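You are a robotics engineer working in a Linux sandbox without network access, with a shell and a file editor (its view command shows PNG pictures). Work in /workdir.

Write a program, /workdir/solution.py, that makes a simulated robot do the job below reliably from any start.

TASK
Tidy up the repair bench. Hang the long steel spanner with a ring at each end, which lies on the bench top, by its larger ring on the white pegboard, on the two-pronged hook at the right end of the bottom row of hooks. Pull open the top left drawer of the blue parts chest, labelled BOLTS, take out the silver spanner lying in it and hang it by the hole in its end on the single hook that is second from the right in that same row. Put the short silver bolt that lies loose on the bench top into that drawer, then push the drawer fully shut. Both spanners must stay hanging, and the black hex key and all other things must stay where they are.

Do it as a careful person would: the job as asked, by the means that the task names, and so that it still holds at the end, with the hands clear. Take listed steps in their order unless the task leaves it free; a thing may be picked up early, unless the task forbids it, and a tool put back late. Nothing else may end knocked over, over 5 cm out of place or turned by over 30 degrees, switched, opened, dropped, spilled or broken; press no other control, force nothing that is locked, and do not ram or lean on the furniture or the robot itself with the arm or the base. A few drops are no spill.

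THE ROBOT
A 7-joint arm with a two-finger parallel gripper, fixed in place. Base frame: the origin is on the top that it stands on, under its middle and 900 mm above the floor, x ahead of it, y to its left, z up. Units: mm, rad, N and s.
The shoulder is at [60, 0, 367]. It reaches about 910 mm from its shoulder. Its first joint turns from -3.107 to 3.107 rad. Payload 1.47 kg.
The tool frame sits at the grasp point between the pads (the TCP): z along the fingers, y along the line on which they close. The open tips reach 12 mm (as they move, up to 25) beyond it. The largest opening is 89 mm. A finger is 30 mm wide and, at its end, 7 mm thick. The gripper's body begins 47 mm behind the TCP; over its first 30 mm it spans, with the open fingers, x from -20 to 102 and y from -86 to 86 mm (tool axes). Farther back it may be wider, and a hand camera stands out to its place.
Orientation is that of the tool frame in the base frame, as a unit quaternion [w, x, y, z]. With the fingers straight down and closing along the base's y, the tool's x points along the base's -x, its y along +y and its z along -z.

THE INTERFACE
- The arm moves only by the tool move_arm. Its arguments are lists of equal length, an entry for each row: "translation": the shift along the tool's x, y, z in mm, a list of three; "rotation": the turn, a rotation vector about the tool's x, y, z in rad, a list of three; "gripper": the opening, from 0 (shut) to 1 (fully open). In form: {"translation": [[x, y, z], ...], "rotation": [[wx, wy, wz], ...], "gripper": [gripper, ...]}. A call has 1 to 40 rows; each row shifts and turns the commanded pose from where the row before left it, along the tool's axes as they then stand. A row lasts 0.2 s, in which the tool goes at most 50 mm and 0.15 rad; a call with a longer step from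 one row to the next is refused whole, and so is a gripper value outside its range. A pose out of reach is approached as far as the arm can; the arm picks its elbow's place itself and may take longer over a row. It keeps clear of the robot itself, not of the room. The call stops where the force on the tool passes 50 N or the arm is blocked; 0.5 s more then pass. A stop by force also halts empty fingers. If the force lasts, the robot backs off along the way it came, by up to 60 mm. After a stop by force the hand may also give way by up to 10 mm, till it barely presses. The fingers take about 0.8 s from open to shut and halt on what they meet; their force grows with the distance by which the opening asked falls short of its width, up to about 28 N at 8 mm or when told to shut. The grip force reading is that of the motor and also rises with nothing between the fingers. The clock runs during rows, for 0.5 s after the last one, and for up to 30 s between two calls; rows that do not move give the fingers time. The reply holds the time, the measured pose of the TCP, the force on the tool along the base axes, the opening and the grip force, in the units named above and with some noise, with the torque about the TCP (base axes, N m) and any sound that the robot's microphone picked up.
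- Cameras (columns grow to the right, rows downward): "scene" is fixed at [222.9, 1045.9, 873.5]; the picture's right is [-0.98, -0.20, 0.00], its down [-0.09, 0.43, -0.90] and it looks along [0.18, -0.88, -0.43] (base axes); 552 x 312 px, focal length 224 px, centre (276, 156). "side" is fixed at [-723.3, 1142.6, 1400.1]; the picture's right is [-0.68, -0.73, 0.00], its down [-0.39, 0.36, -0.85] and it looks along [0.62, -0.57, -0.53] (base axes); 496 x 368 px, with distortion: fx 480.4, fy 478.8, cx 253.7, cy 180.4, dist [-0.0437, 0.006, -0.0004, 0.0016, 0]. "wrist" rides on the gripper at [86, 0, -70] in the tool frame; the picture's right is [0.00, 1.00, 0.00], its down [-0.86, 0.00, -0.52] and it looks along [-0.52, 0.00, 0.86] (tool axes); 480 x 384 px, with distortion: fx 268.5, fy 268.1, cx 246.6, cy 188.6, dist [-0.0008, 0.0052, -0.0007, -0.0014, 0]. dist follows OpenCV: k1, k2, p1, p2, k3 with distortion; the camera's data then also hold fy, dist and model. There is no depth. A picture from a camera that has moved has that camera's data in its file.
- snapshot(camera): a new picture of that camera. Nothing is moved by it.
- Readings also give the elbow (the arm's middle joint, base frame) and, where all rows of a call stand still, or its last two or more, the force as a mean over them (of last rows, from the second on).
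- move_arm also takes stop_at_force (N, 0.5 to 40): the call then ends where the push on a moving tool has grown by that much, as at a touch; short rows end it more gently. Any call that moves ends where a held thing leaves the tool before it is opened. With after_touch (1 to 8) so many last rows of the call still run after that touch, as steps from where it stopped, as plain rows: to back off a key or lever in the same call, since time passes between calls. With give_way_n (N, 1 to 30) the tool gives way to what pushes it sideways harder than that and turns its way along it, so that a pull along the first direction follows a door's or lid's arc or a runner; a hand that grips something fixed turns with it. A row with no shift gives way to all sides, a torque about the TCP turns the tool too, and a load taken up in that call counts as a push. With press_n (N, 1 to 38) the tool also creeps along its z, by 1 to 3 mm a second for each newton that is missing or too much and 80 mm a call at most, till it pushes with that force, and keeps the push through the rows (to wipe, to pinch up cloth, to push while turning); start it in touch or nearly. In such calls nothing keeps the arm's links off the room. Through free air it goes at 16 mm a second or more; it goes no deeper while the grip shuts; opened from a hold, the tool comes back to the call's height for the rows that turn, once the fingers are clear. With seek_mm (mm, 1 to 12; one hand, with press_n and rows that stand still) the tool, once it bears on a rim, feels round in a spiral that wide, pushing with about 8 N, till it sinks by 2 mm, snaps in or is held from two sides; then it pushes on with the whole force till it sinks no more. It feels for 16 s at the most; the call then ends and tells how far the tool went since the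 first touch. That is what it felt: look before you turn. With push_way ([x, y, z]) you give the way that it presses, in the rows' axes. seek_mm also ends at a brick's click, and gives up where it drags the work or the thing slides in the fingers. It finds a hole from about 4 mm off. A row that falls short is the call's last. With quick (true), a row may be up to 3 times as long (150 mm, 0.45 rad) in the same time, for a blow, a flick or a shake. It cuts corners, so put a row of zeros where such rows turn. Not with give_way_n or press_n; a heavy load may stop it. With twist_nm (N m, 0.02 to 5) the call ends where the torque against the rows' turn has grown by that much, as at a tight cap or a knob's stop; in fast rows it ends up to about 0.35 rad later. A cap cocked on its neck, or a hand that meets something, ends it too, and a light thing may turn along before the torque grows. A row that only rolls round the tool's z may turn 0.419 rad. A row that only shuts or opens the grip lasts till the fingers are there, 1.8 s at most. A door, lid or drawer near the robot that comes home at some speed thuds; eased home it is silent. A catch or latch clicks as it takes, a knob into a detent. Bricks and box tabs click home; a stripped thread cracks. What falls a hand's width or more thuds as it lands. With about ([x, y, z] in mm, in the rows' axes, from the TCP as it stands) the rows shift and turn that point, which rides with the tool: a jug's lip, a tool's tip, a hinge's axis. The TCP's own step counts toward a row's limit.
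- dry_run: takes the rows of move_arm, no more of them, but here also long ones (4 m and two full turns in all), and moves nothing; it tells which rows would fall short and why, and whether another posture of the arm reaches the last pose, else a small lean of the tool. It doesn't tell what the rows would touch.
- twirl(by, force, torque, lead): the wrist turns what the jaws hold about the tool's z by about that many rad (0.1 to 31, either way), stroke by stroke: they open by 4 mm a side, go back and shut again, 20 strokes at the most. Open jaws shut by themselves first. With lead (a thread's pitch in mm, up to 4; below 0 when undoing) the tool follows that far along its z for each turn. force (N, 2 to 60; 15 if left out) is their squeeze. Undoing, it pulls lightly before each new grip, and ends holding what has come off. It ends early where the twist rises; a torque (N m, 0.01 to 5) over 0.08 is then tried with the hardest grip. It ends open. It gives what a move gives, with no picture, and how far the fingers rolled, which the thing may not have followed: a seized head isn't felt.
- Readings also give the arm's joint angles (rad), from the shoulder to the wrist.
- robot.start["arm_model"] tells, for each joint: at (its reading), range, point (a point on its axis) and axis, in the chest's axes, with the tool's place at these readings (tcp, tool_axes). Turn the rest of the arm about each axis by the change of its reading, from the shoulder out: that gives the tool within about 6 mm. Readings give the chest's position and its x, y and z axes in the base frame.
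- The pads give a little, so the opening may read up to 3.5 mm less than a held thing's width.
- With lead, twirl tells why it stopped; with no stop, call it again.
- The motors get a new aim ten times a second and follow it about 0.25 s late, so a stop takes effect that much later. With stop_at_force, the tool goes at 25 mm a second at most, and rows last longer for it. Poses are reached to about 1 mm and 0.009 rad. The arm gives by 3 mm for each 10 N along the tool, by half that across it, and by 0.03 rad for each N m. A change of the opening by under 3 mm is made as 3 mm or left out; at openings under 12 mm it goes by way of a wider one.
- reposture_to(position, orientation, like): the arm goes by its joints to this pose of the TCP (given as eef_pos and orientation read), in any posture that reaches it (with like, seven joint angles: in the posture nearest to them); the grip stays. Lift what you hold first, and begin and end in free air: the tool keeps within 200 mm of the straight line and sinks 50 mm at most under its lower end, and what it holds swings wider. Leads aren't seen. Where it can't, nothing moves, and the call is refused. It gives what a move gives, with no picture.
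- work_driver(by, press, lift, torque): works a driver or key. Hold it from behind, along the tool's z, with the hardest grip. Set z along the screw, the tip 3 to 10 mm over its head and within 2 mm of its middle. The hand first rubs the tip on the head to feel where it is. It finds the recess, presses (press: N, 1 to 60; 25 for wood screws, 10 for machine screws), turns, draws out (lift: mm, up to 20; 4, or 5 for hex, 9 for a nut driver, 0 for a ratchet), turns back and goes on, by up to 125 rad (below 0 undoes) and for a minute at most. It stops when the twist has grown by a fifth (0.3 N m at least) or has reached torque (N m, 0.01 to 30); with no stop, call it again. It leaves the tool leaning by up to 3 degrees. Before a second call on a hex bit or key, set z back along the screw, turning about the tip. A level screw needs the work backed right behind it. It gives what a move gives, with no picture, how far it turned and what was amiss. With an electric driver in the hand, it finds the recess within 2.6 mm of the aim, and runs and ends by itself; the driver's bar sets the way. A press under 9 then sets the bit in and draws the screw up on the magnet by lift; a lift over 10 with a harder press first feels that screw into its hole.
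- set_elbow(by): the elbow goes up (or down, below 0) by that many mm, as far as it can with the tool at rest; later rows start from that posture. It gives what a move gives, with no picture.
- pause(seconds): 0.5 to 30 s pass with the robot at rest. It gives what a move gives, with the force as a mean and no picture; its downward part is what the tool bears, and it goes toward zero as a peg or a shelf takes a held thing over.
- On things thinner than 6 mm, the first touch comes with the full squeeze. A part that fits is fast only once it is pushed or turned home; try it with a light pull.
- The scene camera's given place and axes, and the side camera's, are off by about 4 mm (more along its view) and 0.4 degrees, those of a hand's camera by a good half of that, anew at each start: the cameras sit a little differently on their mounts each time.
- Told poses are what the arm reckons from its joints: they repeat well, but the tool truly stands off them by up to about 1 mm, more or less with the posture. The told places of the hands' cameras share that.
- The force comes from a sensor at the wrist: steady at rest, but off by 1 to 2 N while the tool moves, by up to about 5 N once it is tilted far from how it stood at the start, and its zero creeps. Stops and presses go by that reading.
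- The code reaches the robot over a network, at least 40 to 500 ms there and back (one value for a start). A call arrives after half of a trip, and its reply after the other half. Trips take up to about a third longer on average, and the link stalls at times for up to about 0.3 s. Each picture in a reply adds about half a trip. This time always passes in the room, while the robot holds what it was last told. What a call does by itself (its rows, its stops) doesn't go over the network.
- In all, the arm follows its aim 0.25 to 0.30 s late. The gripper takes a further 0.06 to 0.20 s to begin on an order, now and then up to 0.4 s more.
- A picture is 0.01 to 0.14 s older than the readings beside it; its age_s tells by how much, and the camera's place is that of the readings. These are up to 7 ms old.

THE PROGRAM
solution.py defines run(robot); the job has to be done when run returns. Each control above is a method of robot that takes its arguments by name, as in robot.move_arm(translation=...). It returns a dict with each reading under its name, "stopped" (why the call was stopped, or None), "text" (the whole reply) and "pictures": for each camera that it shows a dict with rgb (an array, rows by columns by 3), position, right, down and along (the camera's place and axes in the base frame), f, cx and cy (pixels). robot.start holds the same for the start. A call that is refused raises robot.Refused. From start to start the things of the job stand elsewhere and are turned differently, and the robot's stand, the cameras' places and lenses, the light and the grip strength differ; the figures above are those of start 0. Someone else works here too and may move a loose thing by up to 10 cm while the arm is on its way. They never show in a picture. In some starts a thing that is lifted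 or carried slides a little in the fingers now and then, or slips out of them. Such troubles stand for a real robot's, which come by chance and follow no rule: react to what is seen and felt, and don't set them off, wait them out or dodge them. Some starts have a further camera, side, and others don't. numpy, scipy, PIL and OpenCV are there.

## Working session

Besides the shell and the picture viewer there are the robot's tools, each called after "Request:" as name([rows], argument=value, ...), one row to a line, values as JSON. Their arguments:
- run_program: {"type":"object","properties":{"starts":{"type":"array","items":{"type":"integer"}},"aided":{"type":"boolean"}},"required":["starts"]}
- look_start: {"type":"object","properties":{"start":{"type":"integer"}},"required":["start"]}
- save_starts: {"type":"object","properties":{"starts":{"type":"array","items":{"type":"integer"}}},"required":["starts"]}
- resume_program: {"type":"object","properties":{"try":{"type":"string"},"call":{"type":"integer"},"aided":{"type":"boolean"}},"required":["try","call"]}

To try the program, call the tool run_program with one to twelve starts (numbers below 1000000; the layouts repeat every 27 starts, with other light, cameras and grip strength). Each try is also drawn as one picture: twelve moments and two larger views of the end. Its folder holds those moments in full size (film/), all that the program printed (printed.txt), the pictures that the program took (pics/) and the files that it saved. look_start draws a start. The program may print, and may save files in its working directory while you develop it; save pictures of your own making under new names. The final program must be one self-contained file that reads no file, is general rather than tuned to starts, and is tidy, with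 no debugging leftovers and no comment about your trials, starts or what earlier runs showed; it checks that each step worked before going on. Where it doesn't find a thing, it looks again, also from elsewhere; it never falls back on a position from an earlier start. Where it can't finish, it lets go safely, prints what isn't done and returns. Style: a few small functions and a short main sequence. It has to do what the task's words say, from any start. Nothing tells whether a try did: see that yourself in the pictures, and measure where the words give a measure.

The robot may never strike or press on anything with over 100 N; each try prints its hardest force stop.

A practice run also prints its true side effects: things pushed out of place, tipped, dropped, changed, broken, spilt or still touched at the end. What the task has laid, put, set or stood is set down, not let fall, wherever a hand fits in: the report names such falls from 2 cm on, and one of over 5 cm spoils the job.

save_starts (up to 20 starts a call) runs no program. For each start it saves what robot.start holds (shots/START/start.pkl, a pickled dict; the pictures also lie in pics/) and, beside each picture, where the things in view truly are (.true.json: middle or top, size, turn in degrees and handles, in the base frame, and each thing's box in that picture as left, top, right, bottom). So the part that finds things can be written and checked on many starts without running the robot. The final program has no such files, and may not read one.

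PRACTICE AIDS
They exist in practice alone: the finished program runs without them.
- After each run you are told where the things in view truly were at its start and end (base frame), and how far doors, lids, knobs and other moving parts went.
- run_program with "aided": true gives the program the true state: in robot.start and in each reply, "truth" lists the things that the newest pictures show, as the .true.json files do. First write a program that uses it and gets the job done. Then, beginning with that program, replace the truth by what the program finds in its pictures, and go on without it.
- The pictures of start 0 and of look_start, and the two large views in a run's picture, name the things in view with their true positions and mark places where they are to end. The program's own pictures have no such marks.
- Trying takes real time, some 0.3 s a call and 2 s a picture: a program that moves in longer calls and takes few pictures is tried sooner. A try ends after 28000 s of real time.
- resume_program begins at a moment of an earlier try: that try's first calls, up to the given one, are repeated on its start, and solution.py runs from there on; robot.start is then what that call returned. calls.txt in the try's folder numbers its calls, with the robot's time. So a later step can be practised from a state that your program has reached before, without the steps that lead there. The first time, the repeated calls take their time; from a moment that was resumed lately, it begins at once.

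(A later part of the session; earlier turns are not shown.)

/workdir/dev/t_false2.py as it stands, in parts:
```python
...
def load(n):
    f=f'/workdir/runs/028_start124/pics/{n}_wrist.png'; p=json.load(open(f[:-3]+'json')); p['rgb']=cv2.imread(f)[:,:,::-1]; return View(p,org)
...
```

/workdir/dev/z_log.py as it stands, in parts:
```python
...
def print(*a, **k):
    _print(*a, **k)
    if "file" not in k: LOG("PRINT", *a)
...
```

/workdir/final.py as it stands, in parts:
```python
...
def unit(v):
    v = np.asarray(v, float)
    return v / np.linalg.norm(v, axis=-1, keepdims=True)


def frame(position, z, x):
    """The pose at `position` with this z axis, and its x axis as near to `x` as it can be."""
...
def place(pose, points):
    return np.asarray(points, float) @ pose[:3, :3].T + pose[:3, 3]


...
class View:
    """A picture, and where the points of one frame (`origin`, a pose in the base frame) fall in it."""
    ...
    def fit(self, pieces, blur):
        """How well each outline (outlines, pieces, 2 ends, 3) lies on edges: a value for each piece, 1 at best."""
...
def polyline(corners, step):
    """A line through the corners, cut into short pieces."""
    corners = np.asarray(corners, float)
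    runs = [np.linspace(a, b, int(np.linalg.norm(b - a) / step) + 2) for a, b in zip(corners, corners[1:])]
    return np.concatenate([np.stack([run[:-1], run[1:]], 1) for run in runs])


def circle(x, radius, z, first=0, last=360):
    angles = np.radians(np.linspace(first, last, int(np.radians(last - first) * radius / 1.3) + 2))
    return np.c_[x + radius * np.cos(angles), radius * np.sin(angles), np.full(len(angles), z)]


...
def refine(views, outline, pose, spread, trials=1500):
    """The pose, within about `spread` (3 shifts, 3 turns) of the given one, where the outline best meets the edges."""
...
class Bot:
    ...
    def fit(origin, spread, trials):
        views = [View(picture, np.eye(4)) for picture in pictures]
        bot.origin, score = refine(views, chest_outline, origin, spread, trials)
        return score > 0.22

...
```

View /workdir/v/a.png

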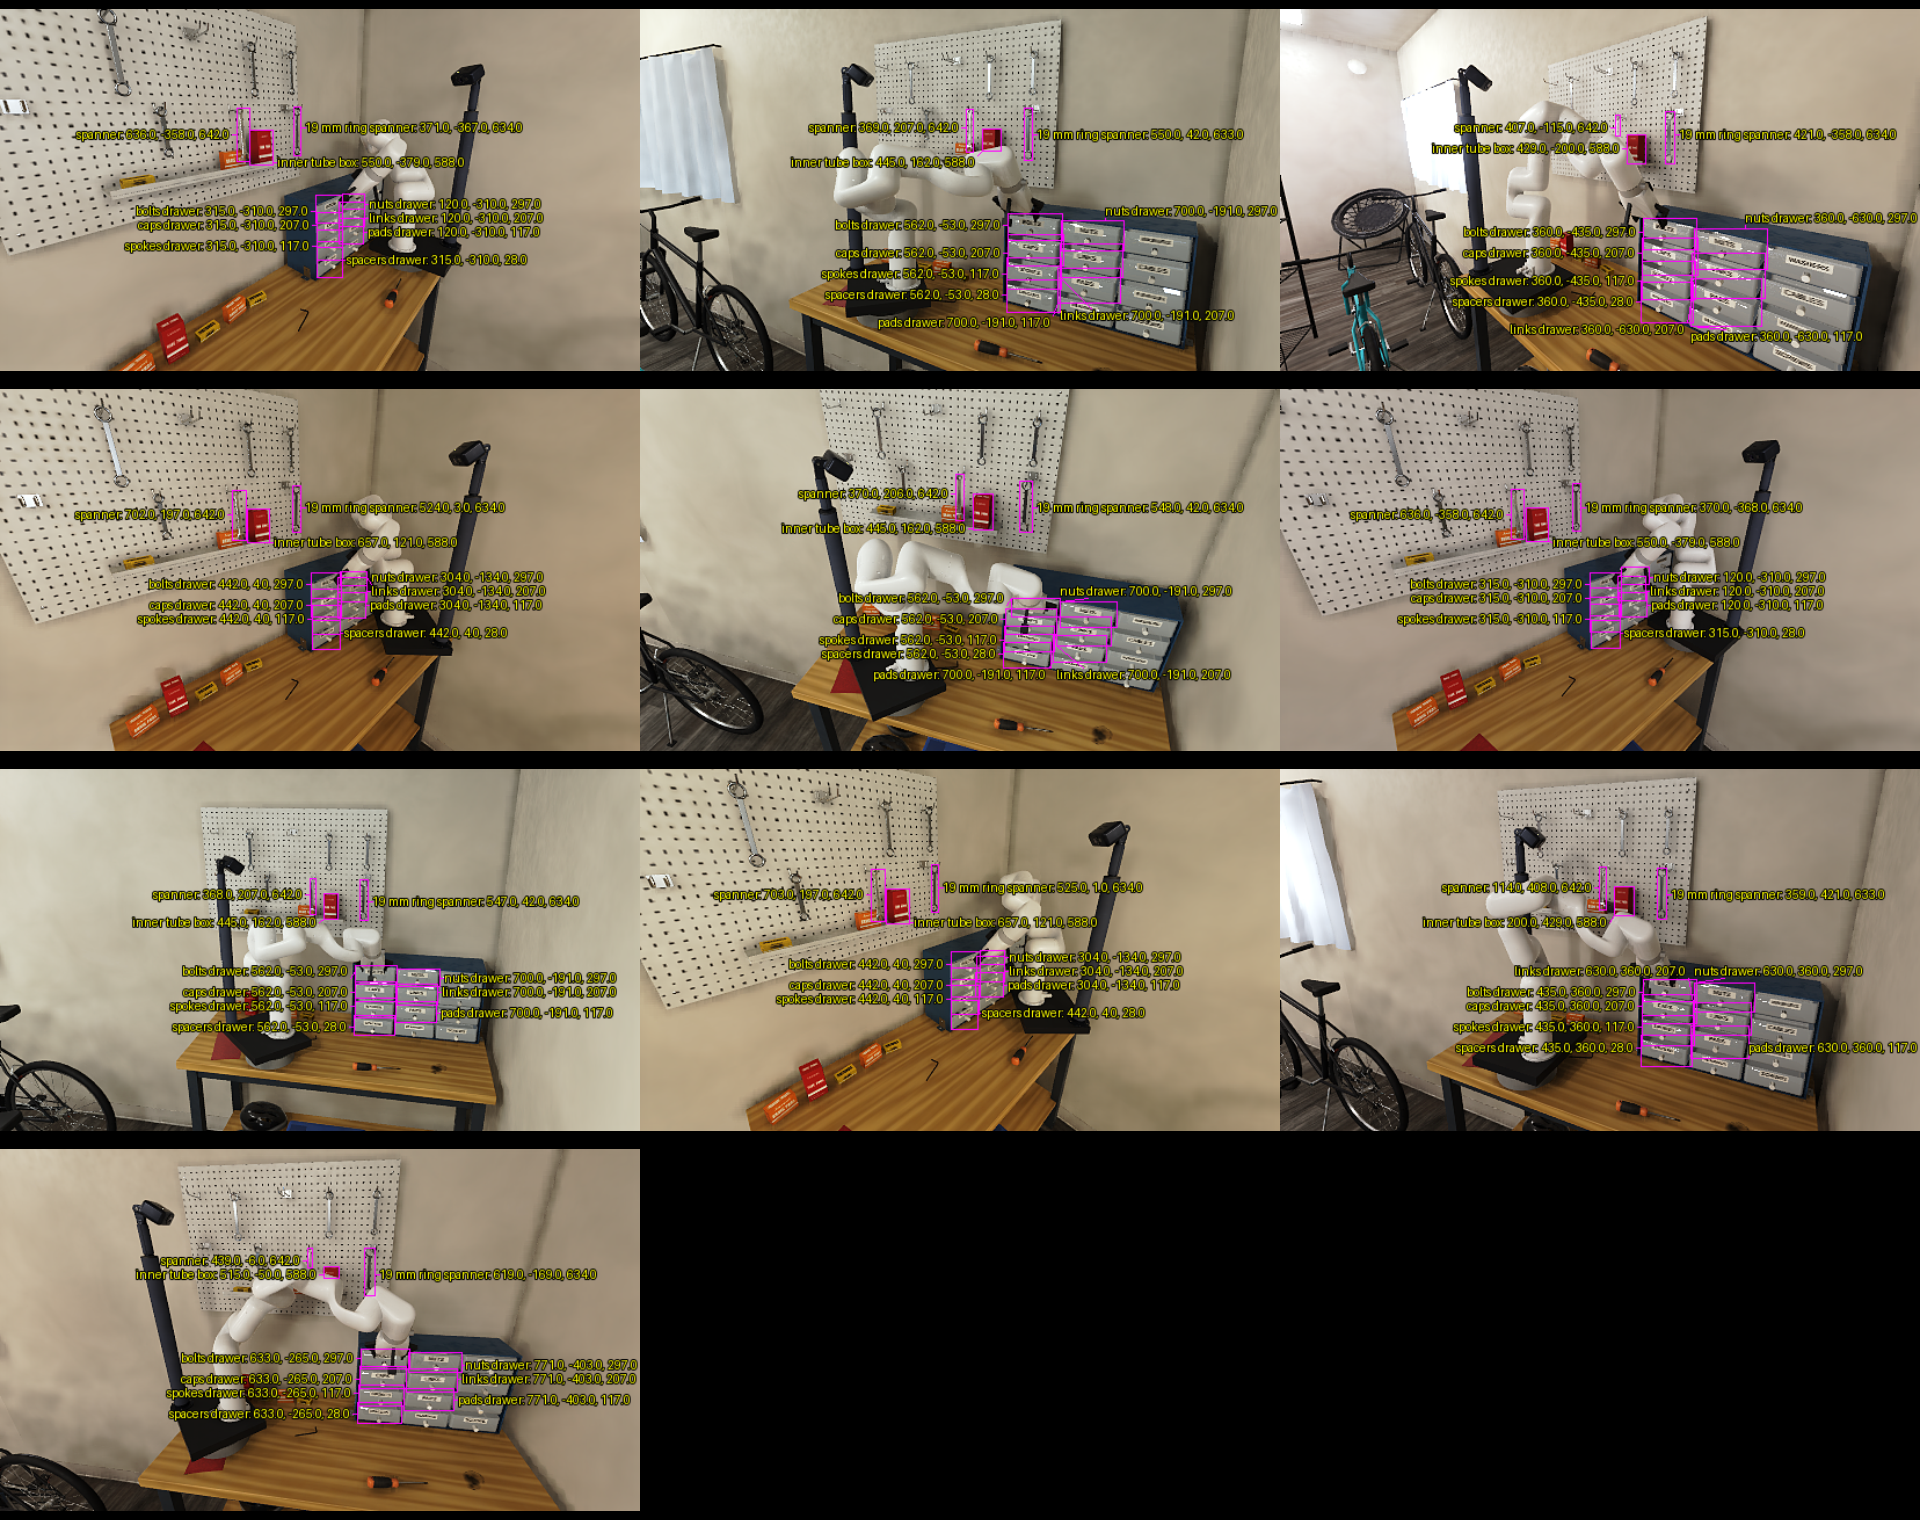

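```bash
cd /workdir && ls runs/037_start130/pics | grep png | tr '\n' ' '; cat dev/sheet.py; sed -n 1,90p runs/037_start130/calls.txt | awk '{printf "%s:%s:%s ", $1,$2,substr($4,1,4)}'
```

```text
000_scene.png 000_side.png 000_wrist.png 004_wrist.png 007_wrist.png 012_wrist.png 016_wrist.png 036_wrist.png 048_wrist.png 054_wrist.png 058_wrist.png 074_wrist.png 088_wrist.png 090_wrist.png 092_wrist.png 103_wrist.png 110_wrist.png 121_wrist.png 125_wrist.png 130_wrist.png 144_wrist.png 148_wrist.png 151_wrist.png 168_wrist.png 180_wrist.png 182_wrist.png 184_wrist.png 194_wrist.png 198_wrist.png 201_wrist.png 204_wrist.png 215_wrist.png 222_wrist.png 225_wrist.png 244_wrist.png 250_wrist.png 260_wrist.png """sheet.py run cols scale pic-indices(from the sorted list of wrist pictures; python expr)"""
import sys,glob,cv2,numpy as np,os
fs=sorted(glob.glob(f'/workdir/runs/{sys.argv[1]}/pics/*wrist.png')); cols,s=int(sys.argv[2]),float(sys.argv[3]); tiles=[]
for k in eval(sys.argv[4]):
    im=cv2.resize(cv2.imread(fs[k]),None,fx=s,fy=s,interpolation=cv2.INTER_AREA if s<1 else cv2.INTER_CUBIC)
    cv2.putText(im,f'{k%len(fs)} {os.path.basename(fs[k])[:3]}',(2,14),0,.5,(0,255,255),2); tiles.append(im)
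while len(tiles)%cols: tiles.append(tiles[0]*0)
cv2.imwrite('/workdir/v/a.png',np.vstack([np.hstack(tiles[i:i+cols]) for i in range(0,len(tiles),cols)])); print(len(fs))
1:6.0:move 2:10.3:move 3:10.4:snap 4:15.3:move 5:15.4:snap 6:26.4:repo 7:28.1:repo 8:29.9:move 9:30.1:snap 10:32.4:move 11:37.0:move 12:37.1:snap 13:39.5:move 14:42.2:move 15:43.3:move 16:44.5:move 17:48.2:move 18:49.3:move 19:51.6:move 20:52.6:move 21:61.3:move 22:63.7:repo 23:65.5:repo 24:67.3:repo 25:70.2:move 26:72.5:move 27:72.6:snap 28:75.1:move 29:78.3:move 30:79.6:move 31:81.1:move 32:89.7:move 33:91.9:repo 34:93.4:repo 35:95.3:move 36:95.4:snap 37:107.0:repo 38:108.4:repo 39:109.8:repo 40:111.2:repo 41:111.4:snap 42:113.7:move 43:118.4:move 44:118.5:snap 45:121.0:move 46:123.5:move 47:124.6:move 48:125.9:move 49:129.1:move 50:130.2:move 51:132.5:move 52:133.8:move 53:142.4:move 54:145.1:repo 55:147.1:repo 56:149.4:move 57:149.5:snap 58:152.0:move 59:155.3:move 60:156.5:move 61:159.4:move 62:163.7:move 63:165.6:repo 64:167.4:repo 65:169.4:repo 66:170.9:repo 67:174.6:move 68:174.7:snap 69:177.7:move 70:177.9:snap 71:182.6:move 72:182.7:snap 73:188.6:move 74:189.6:move 75:192.0:move 76:198.7:move 77:201.8:move 78:203.0:move 79:206.3:move 80:207.5:move 81:207.7:snap 82:211.1:move 83:214.0:move 84:215.8:repo 85:217.6:repo 86:218.7:move 87:218.8:snap 88:222.1:move 89:226.9:move 90:228.3:move 
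```

```bash
cd /workdir && python dev/sheet.py 037_start130 4 1 '[2,4,5,6,8,9,10,13]'
```

```text
35
```

View /workdir/v/a.png

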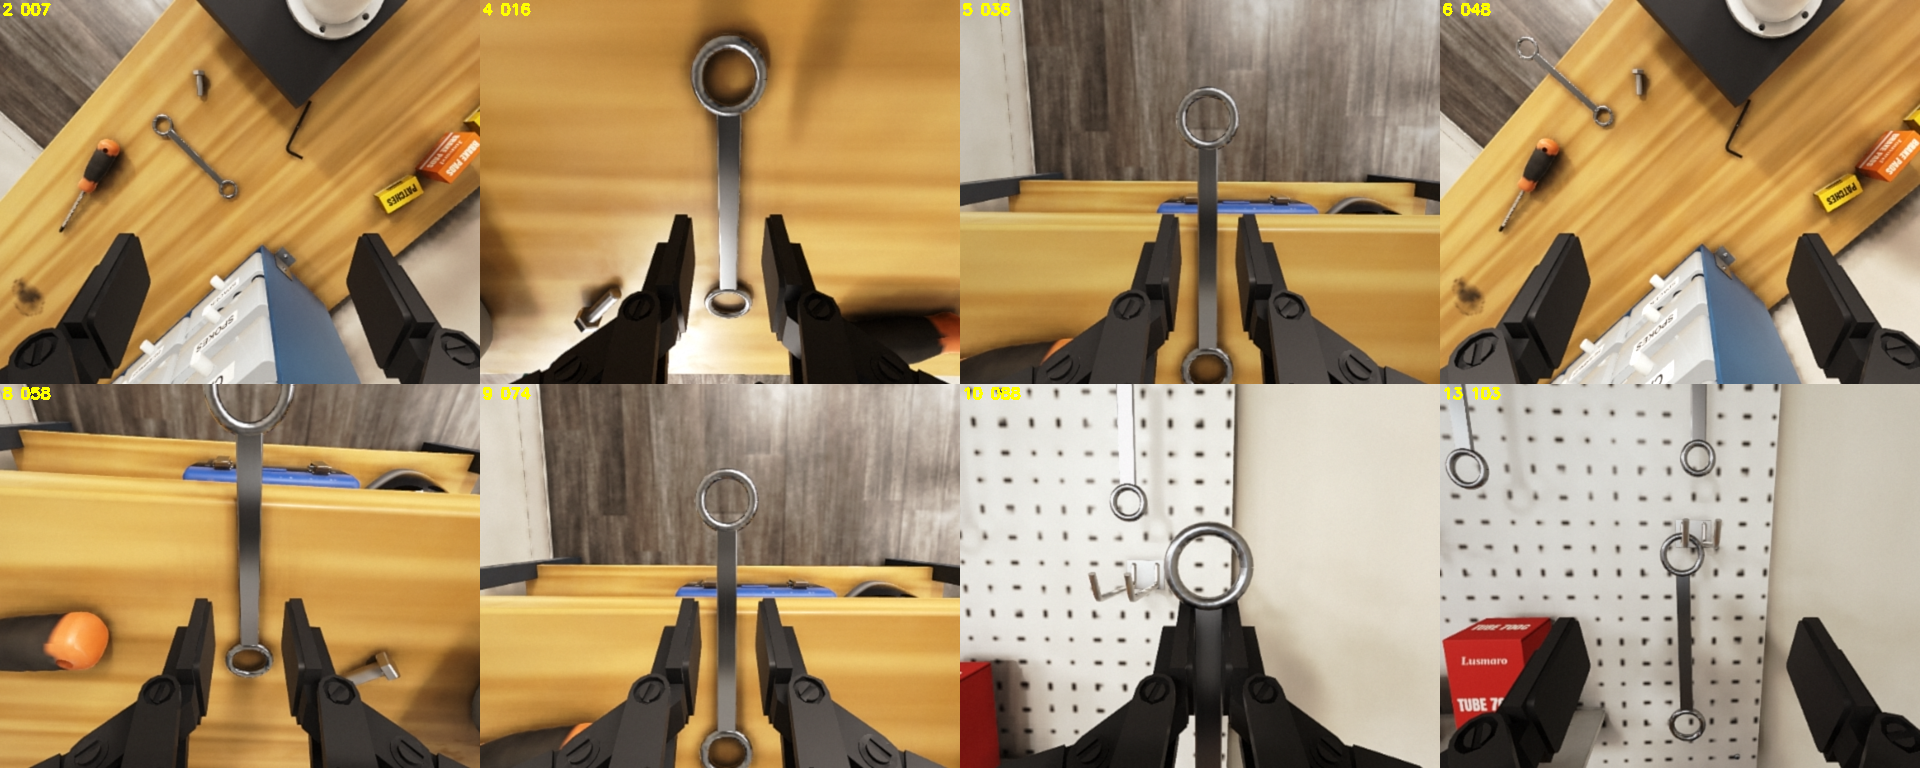

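```bash
cd /workdir && cat runs/037_start130/pics/074_wrist.json | head -c 900; echo; cat > dev/ringcheck.py <<'E'
"""For each run: find the last picture taken at the bench edge and the held pictures, and measure the outer ring."""
import sys,glob,json,cv2,numpy as np,os
sys.path.insert(0,'/workdir')
import final as S
def pic(f):
    d=json.load(open(f[:-4]+'.json')); d=d.get('camera',d) if 'position' not in d else d
    d['rgb']=cv2.imread(f)[...,::-1]; return d
for run in sorted(glob.glob('/workdir/runs/'+sys.argv[1])):
    out=[]
    for f in sorted(glob.glob(run+'/pics/*wrist.png')):
        d=pic(f); v=S.View(d,np.eye(4))
        if not 90<v.eye[2]<200: continue
        # edge views: a ring near the middle column, on the plane z=3
        ray=v.axes.T@np.array([0,(115-d['cy'])/d['f'],1]); p=v.eye+ray*(3-v.eye[2])/ray[2]
        x=S.unit(-v.axes[1]*[1,1,0]); pose=S.frame(p,S.UP,x)
        ring=lambda *r: np.concatenate([S.polyline(S.circle(0,q,0,-150,150),2) for q in r])
        P,s=S.refine([v],lambda *_:ring(12,17.7),pose,(25,8,0,0,0,0),1500)
        if s<0.5: continue
        rs=np.arange(9,21,.1); fit=np.array([v.fit(S.place(P,ring(r))[None],0).mean() for r in rs])
        o=rs[(fit>0.5*fit.max())].max()
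        out.append(f'{os.path.basename(f)[:3]}: s{s:.2f} rim {o:.1f}')
    print(os.path.basename(run),*out,sep=' | ')
E
python dev/ringcheck.py '037_*'
```

```text
{"position": [-163.3, -307.8, 159.1], "right": [-0.0054, 1.0, 0.001], "down": [0.9924, 0.0052, 0.1229], "along": [0.1229, 0.0016, -0.9924], "f": 268.5, "cx": 246.6, "cy": 188.6, "fy": 268.1, "dist": [-0.0008, 0.0052, -0.0007, -0.0014, 0], "model": "radial", "age_s": 0.031}
037_start128 | 015: s0.62 rim 19.4 | 030: s0.69 rim 18.3
037_start129 | 037: s0.65 rim 18.6
037_start130 | 016: s0.70 rim 17.5 | 036: s0.57 rim 18.6 | 074: s0.66 rim 18.5
037_start131 | 030: s0.51 rim 19.3 | 049: s0.69 rim 18.5
037_start132 | 015: s0.69 rim 13.7 | 035: s0.65 rim 18.4
037_start133 | 015: s0.59 rim 20.9 | 032: s0.62 rim 18.4
037_start134 | 016: s0.51 rim 19.2 | 037: s0.72 rim 18.3
037_start135 | 014: s0.77 rim 20.1 | 031: s0.65 rim 19.3
037_start136 | 039: s0.63 rim 18.4
037_start137 | 016: s0.50 rim 18.8 | 038: s0.57 rim 18.1
```

```bash
cd /workdir && grep -h "slipped" runs/0[2-3]*/printed.txt runs/019*/printed.txt | sort | uniq -c; grep -l "bolt slipped" runs/*/printed.txt; ls -d runs/019* runs/02* runs/03* | wc -l; python dev/sheet.py 037_start134 6 0.65 'range(11,41)'
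```

```text
      7 Trouble: the bolt slipped out of the fingers
     38 Trouble: the ring spanner slipped out of the fingers
     11 Trouble: the silver spanner slipped out of the fingers
runs/019_start49/printed.txt
runs/019_start53/printed.txt
runs/020_start53/printed.txt
runs/028_start124/printed.txt
runs/036_start124/printed.txt
runs/037_start130/printed.txt
71
47
```

View /workdir/v/a.png

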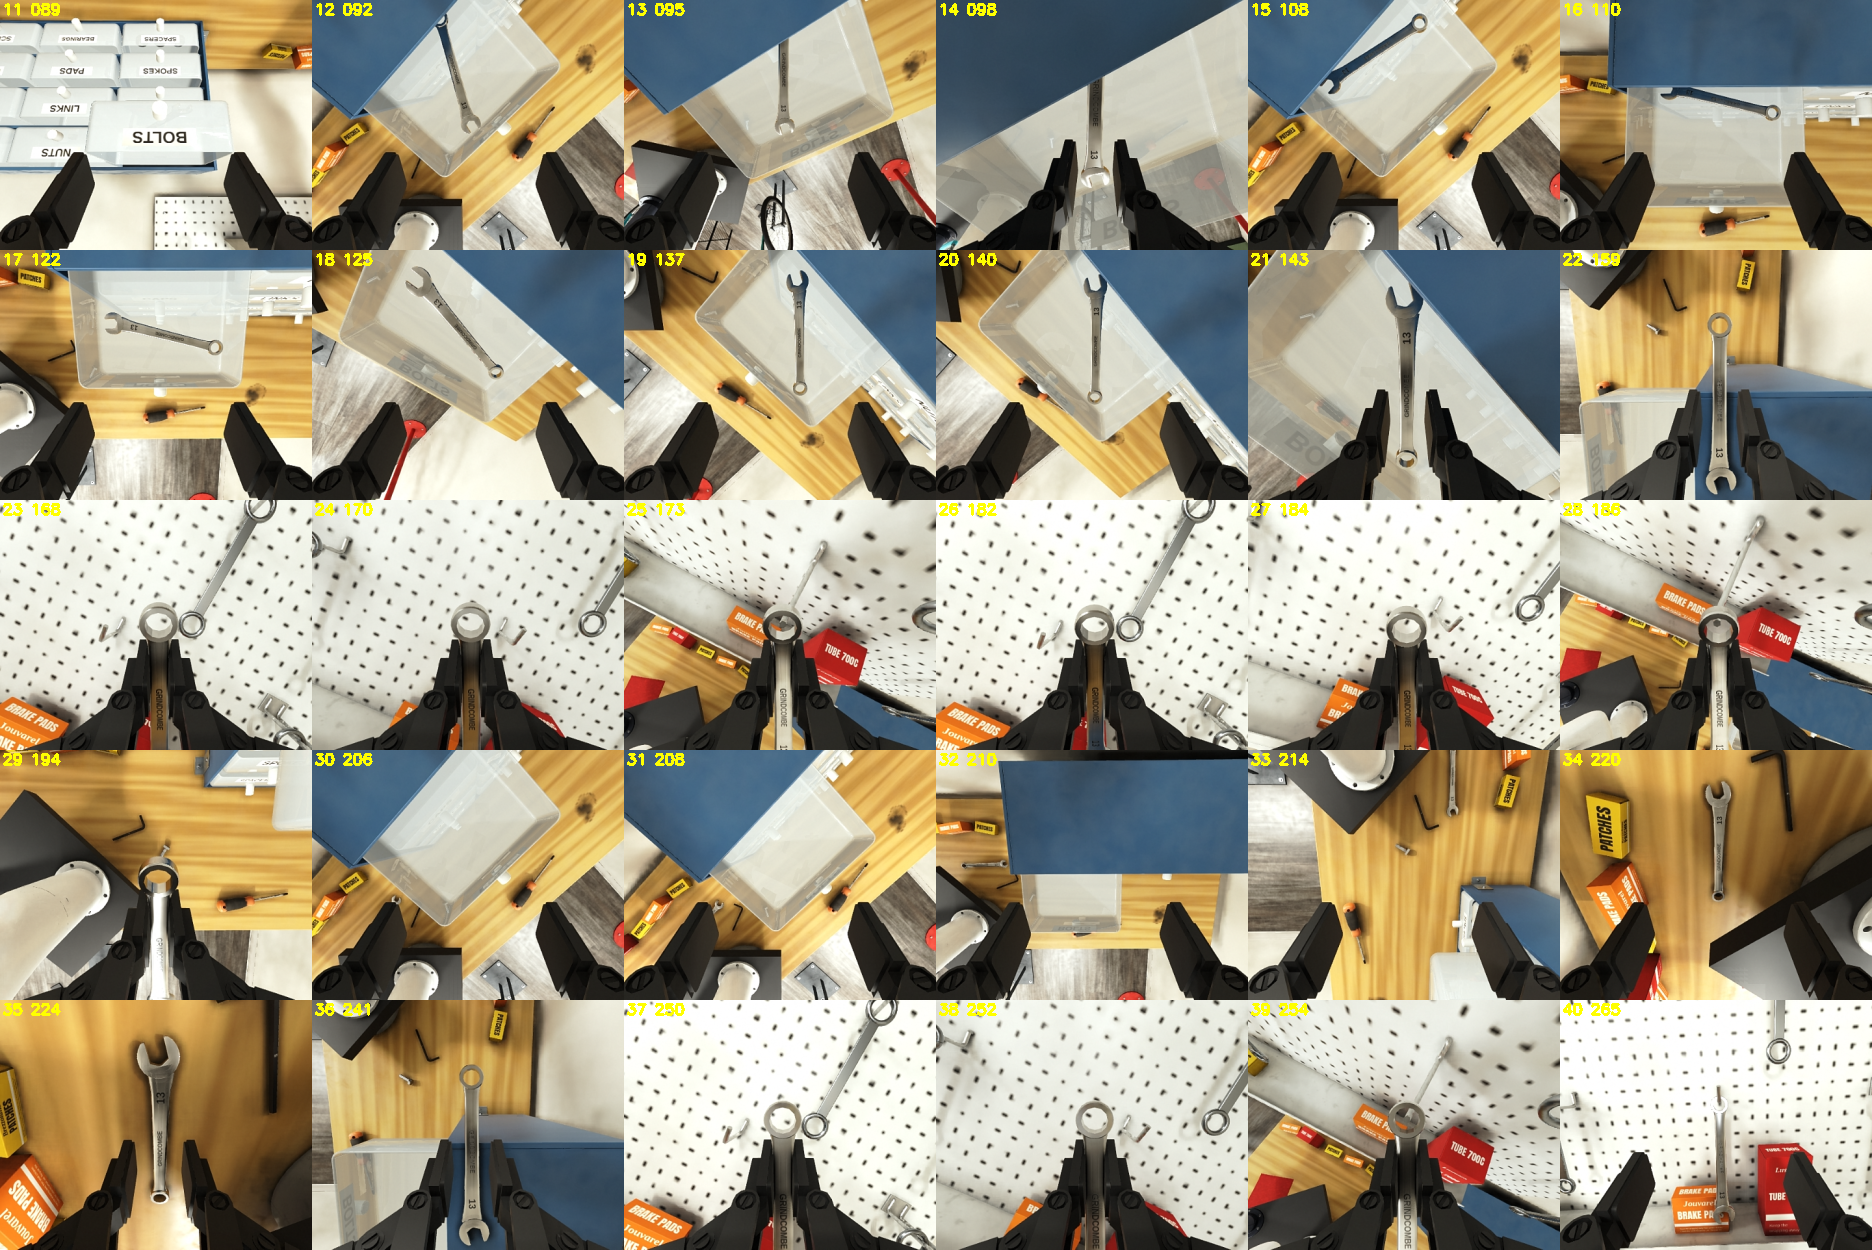

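```bash
cd /workdir && python dev/sheet.py 037_start130 4 1 '[25,26,27,28,29,30,31,32]'
```

```text
35
```

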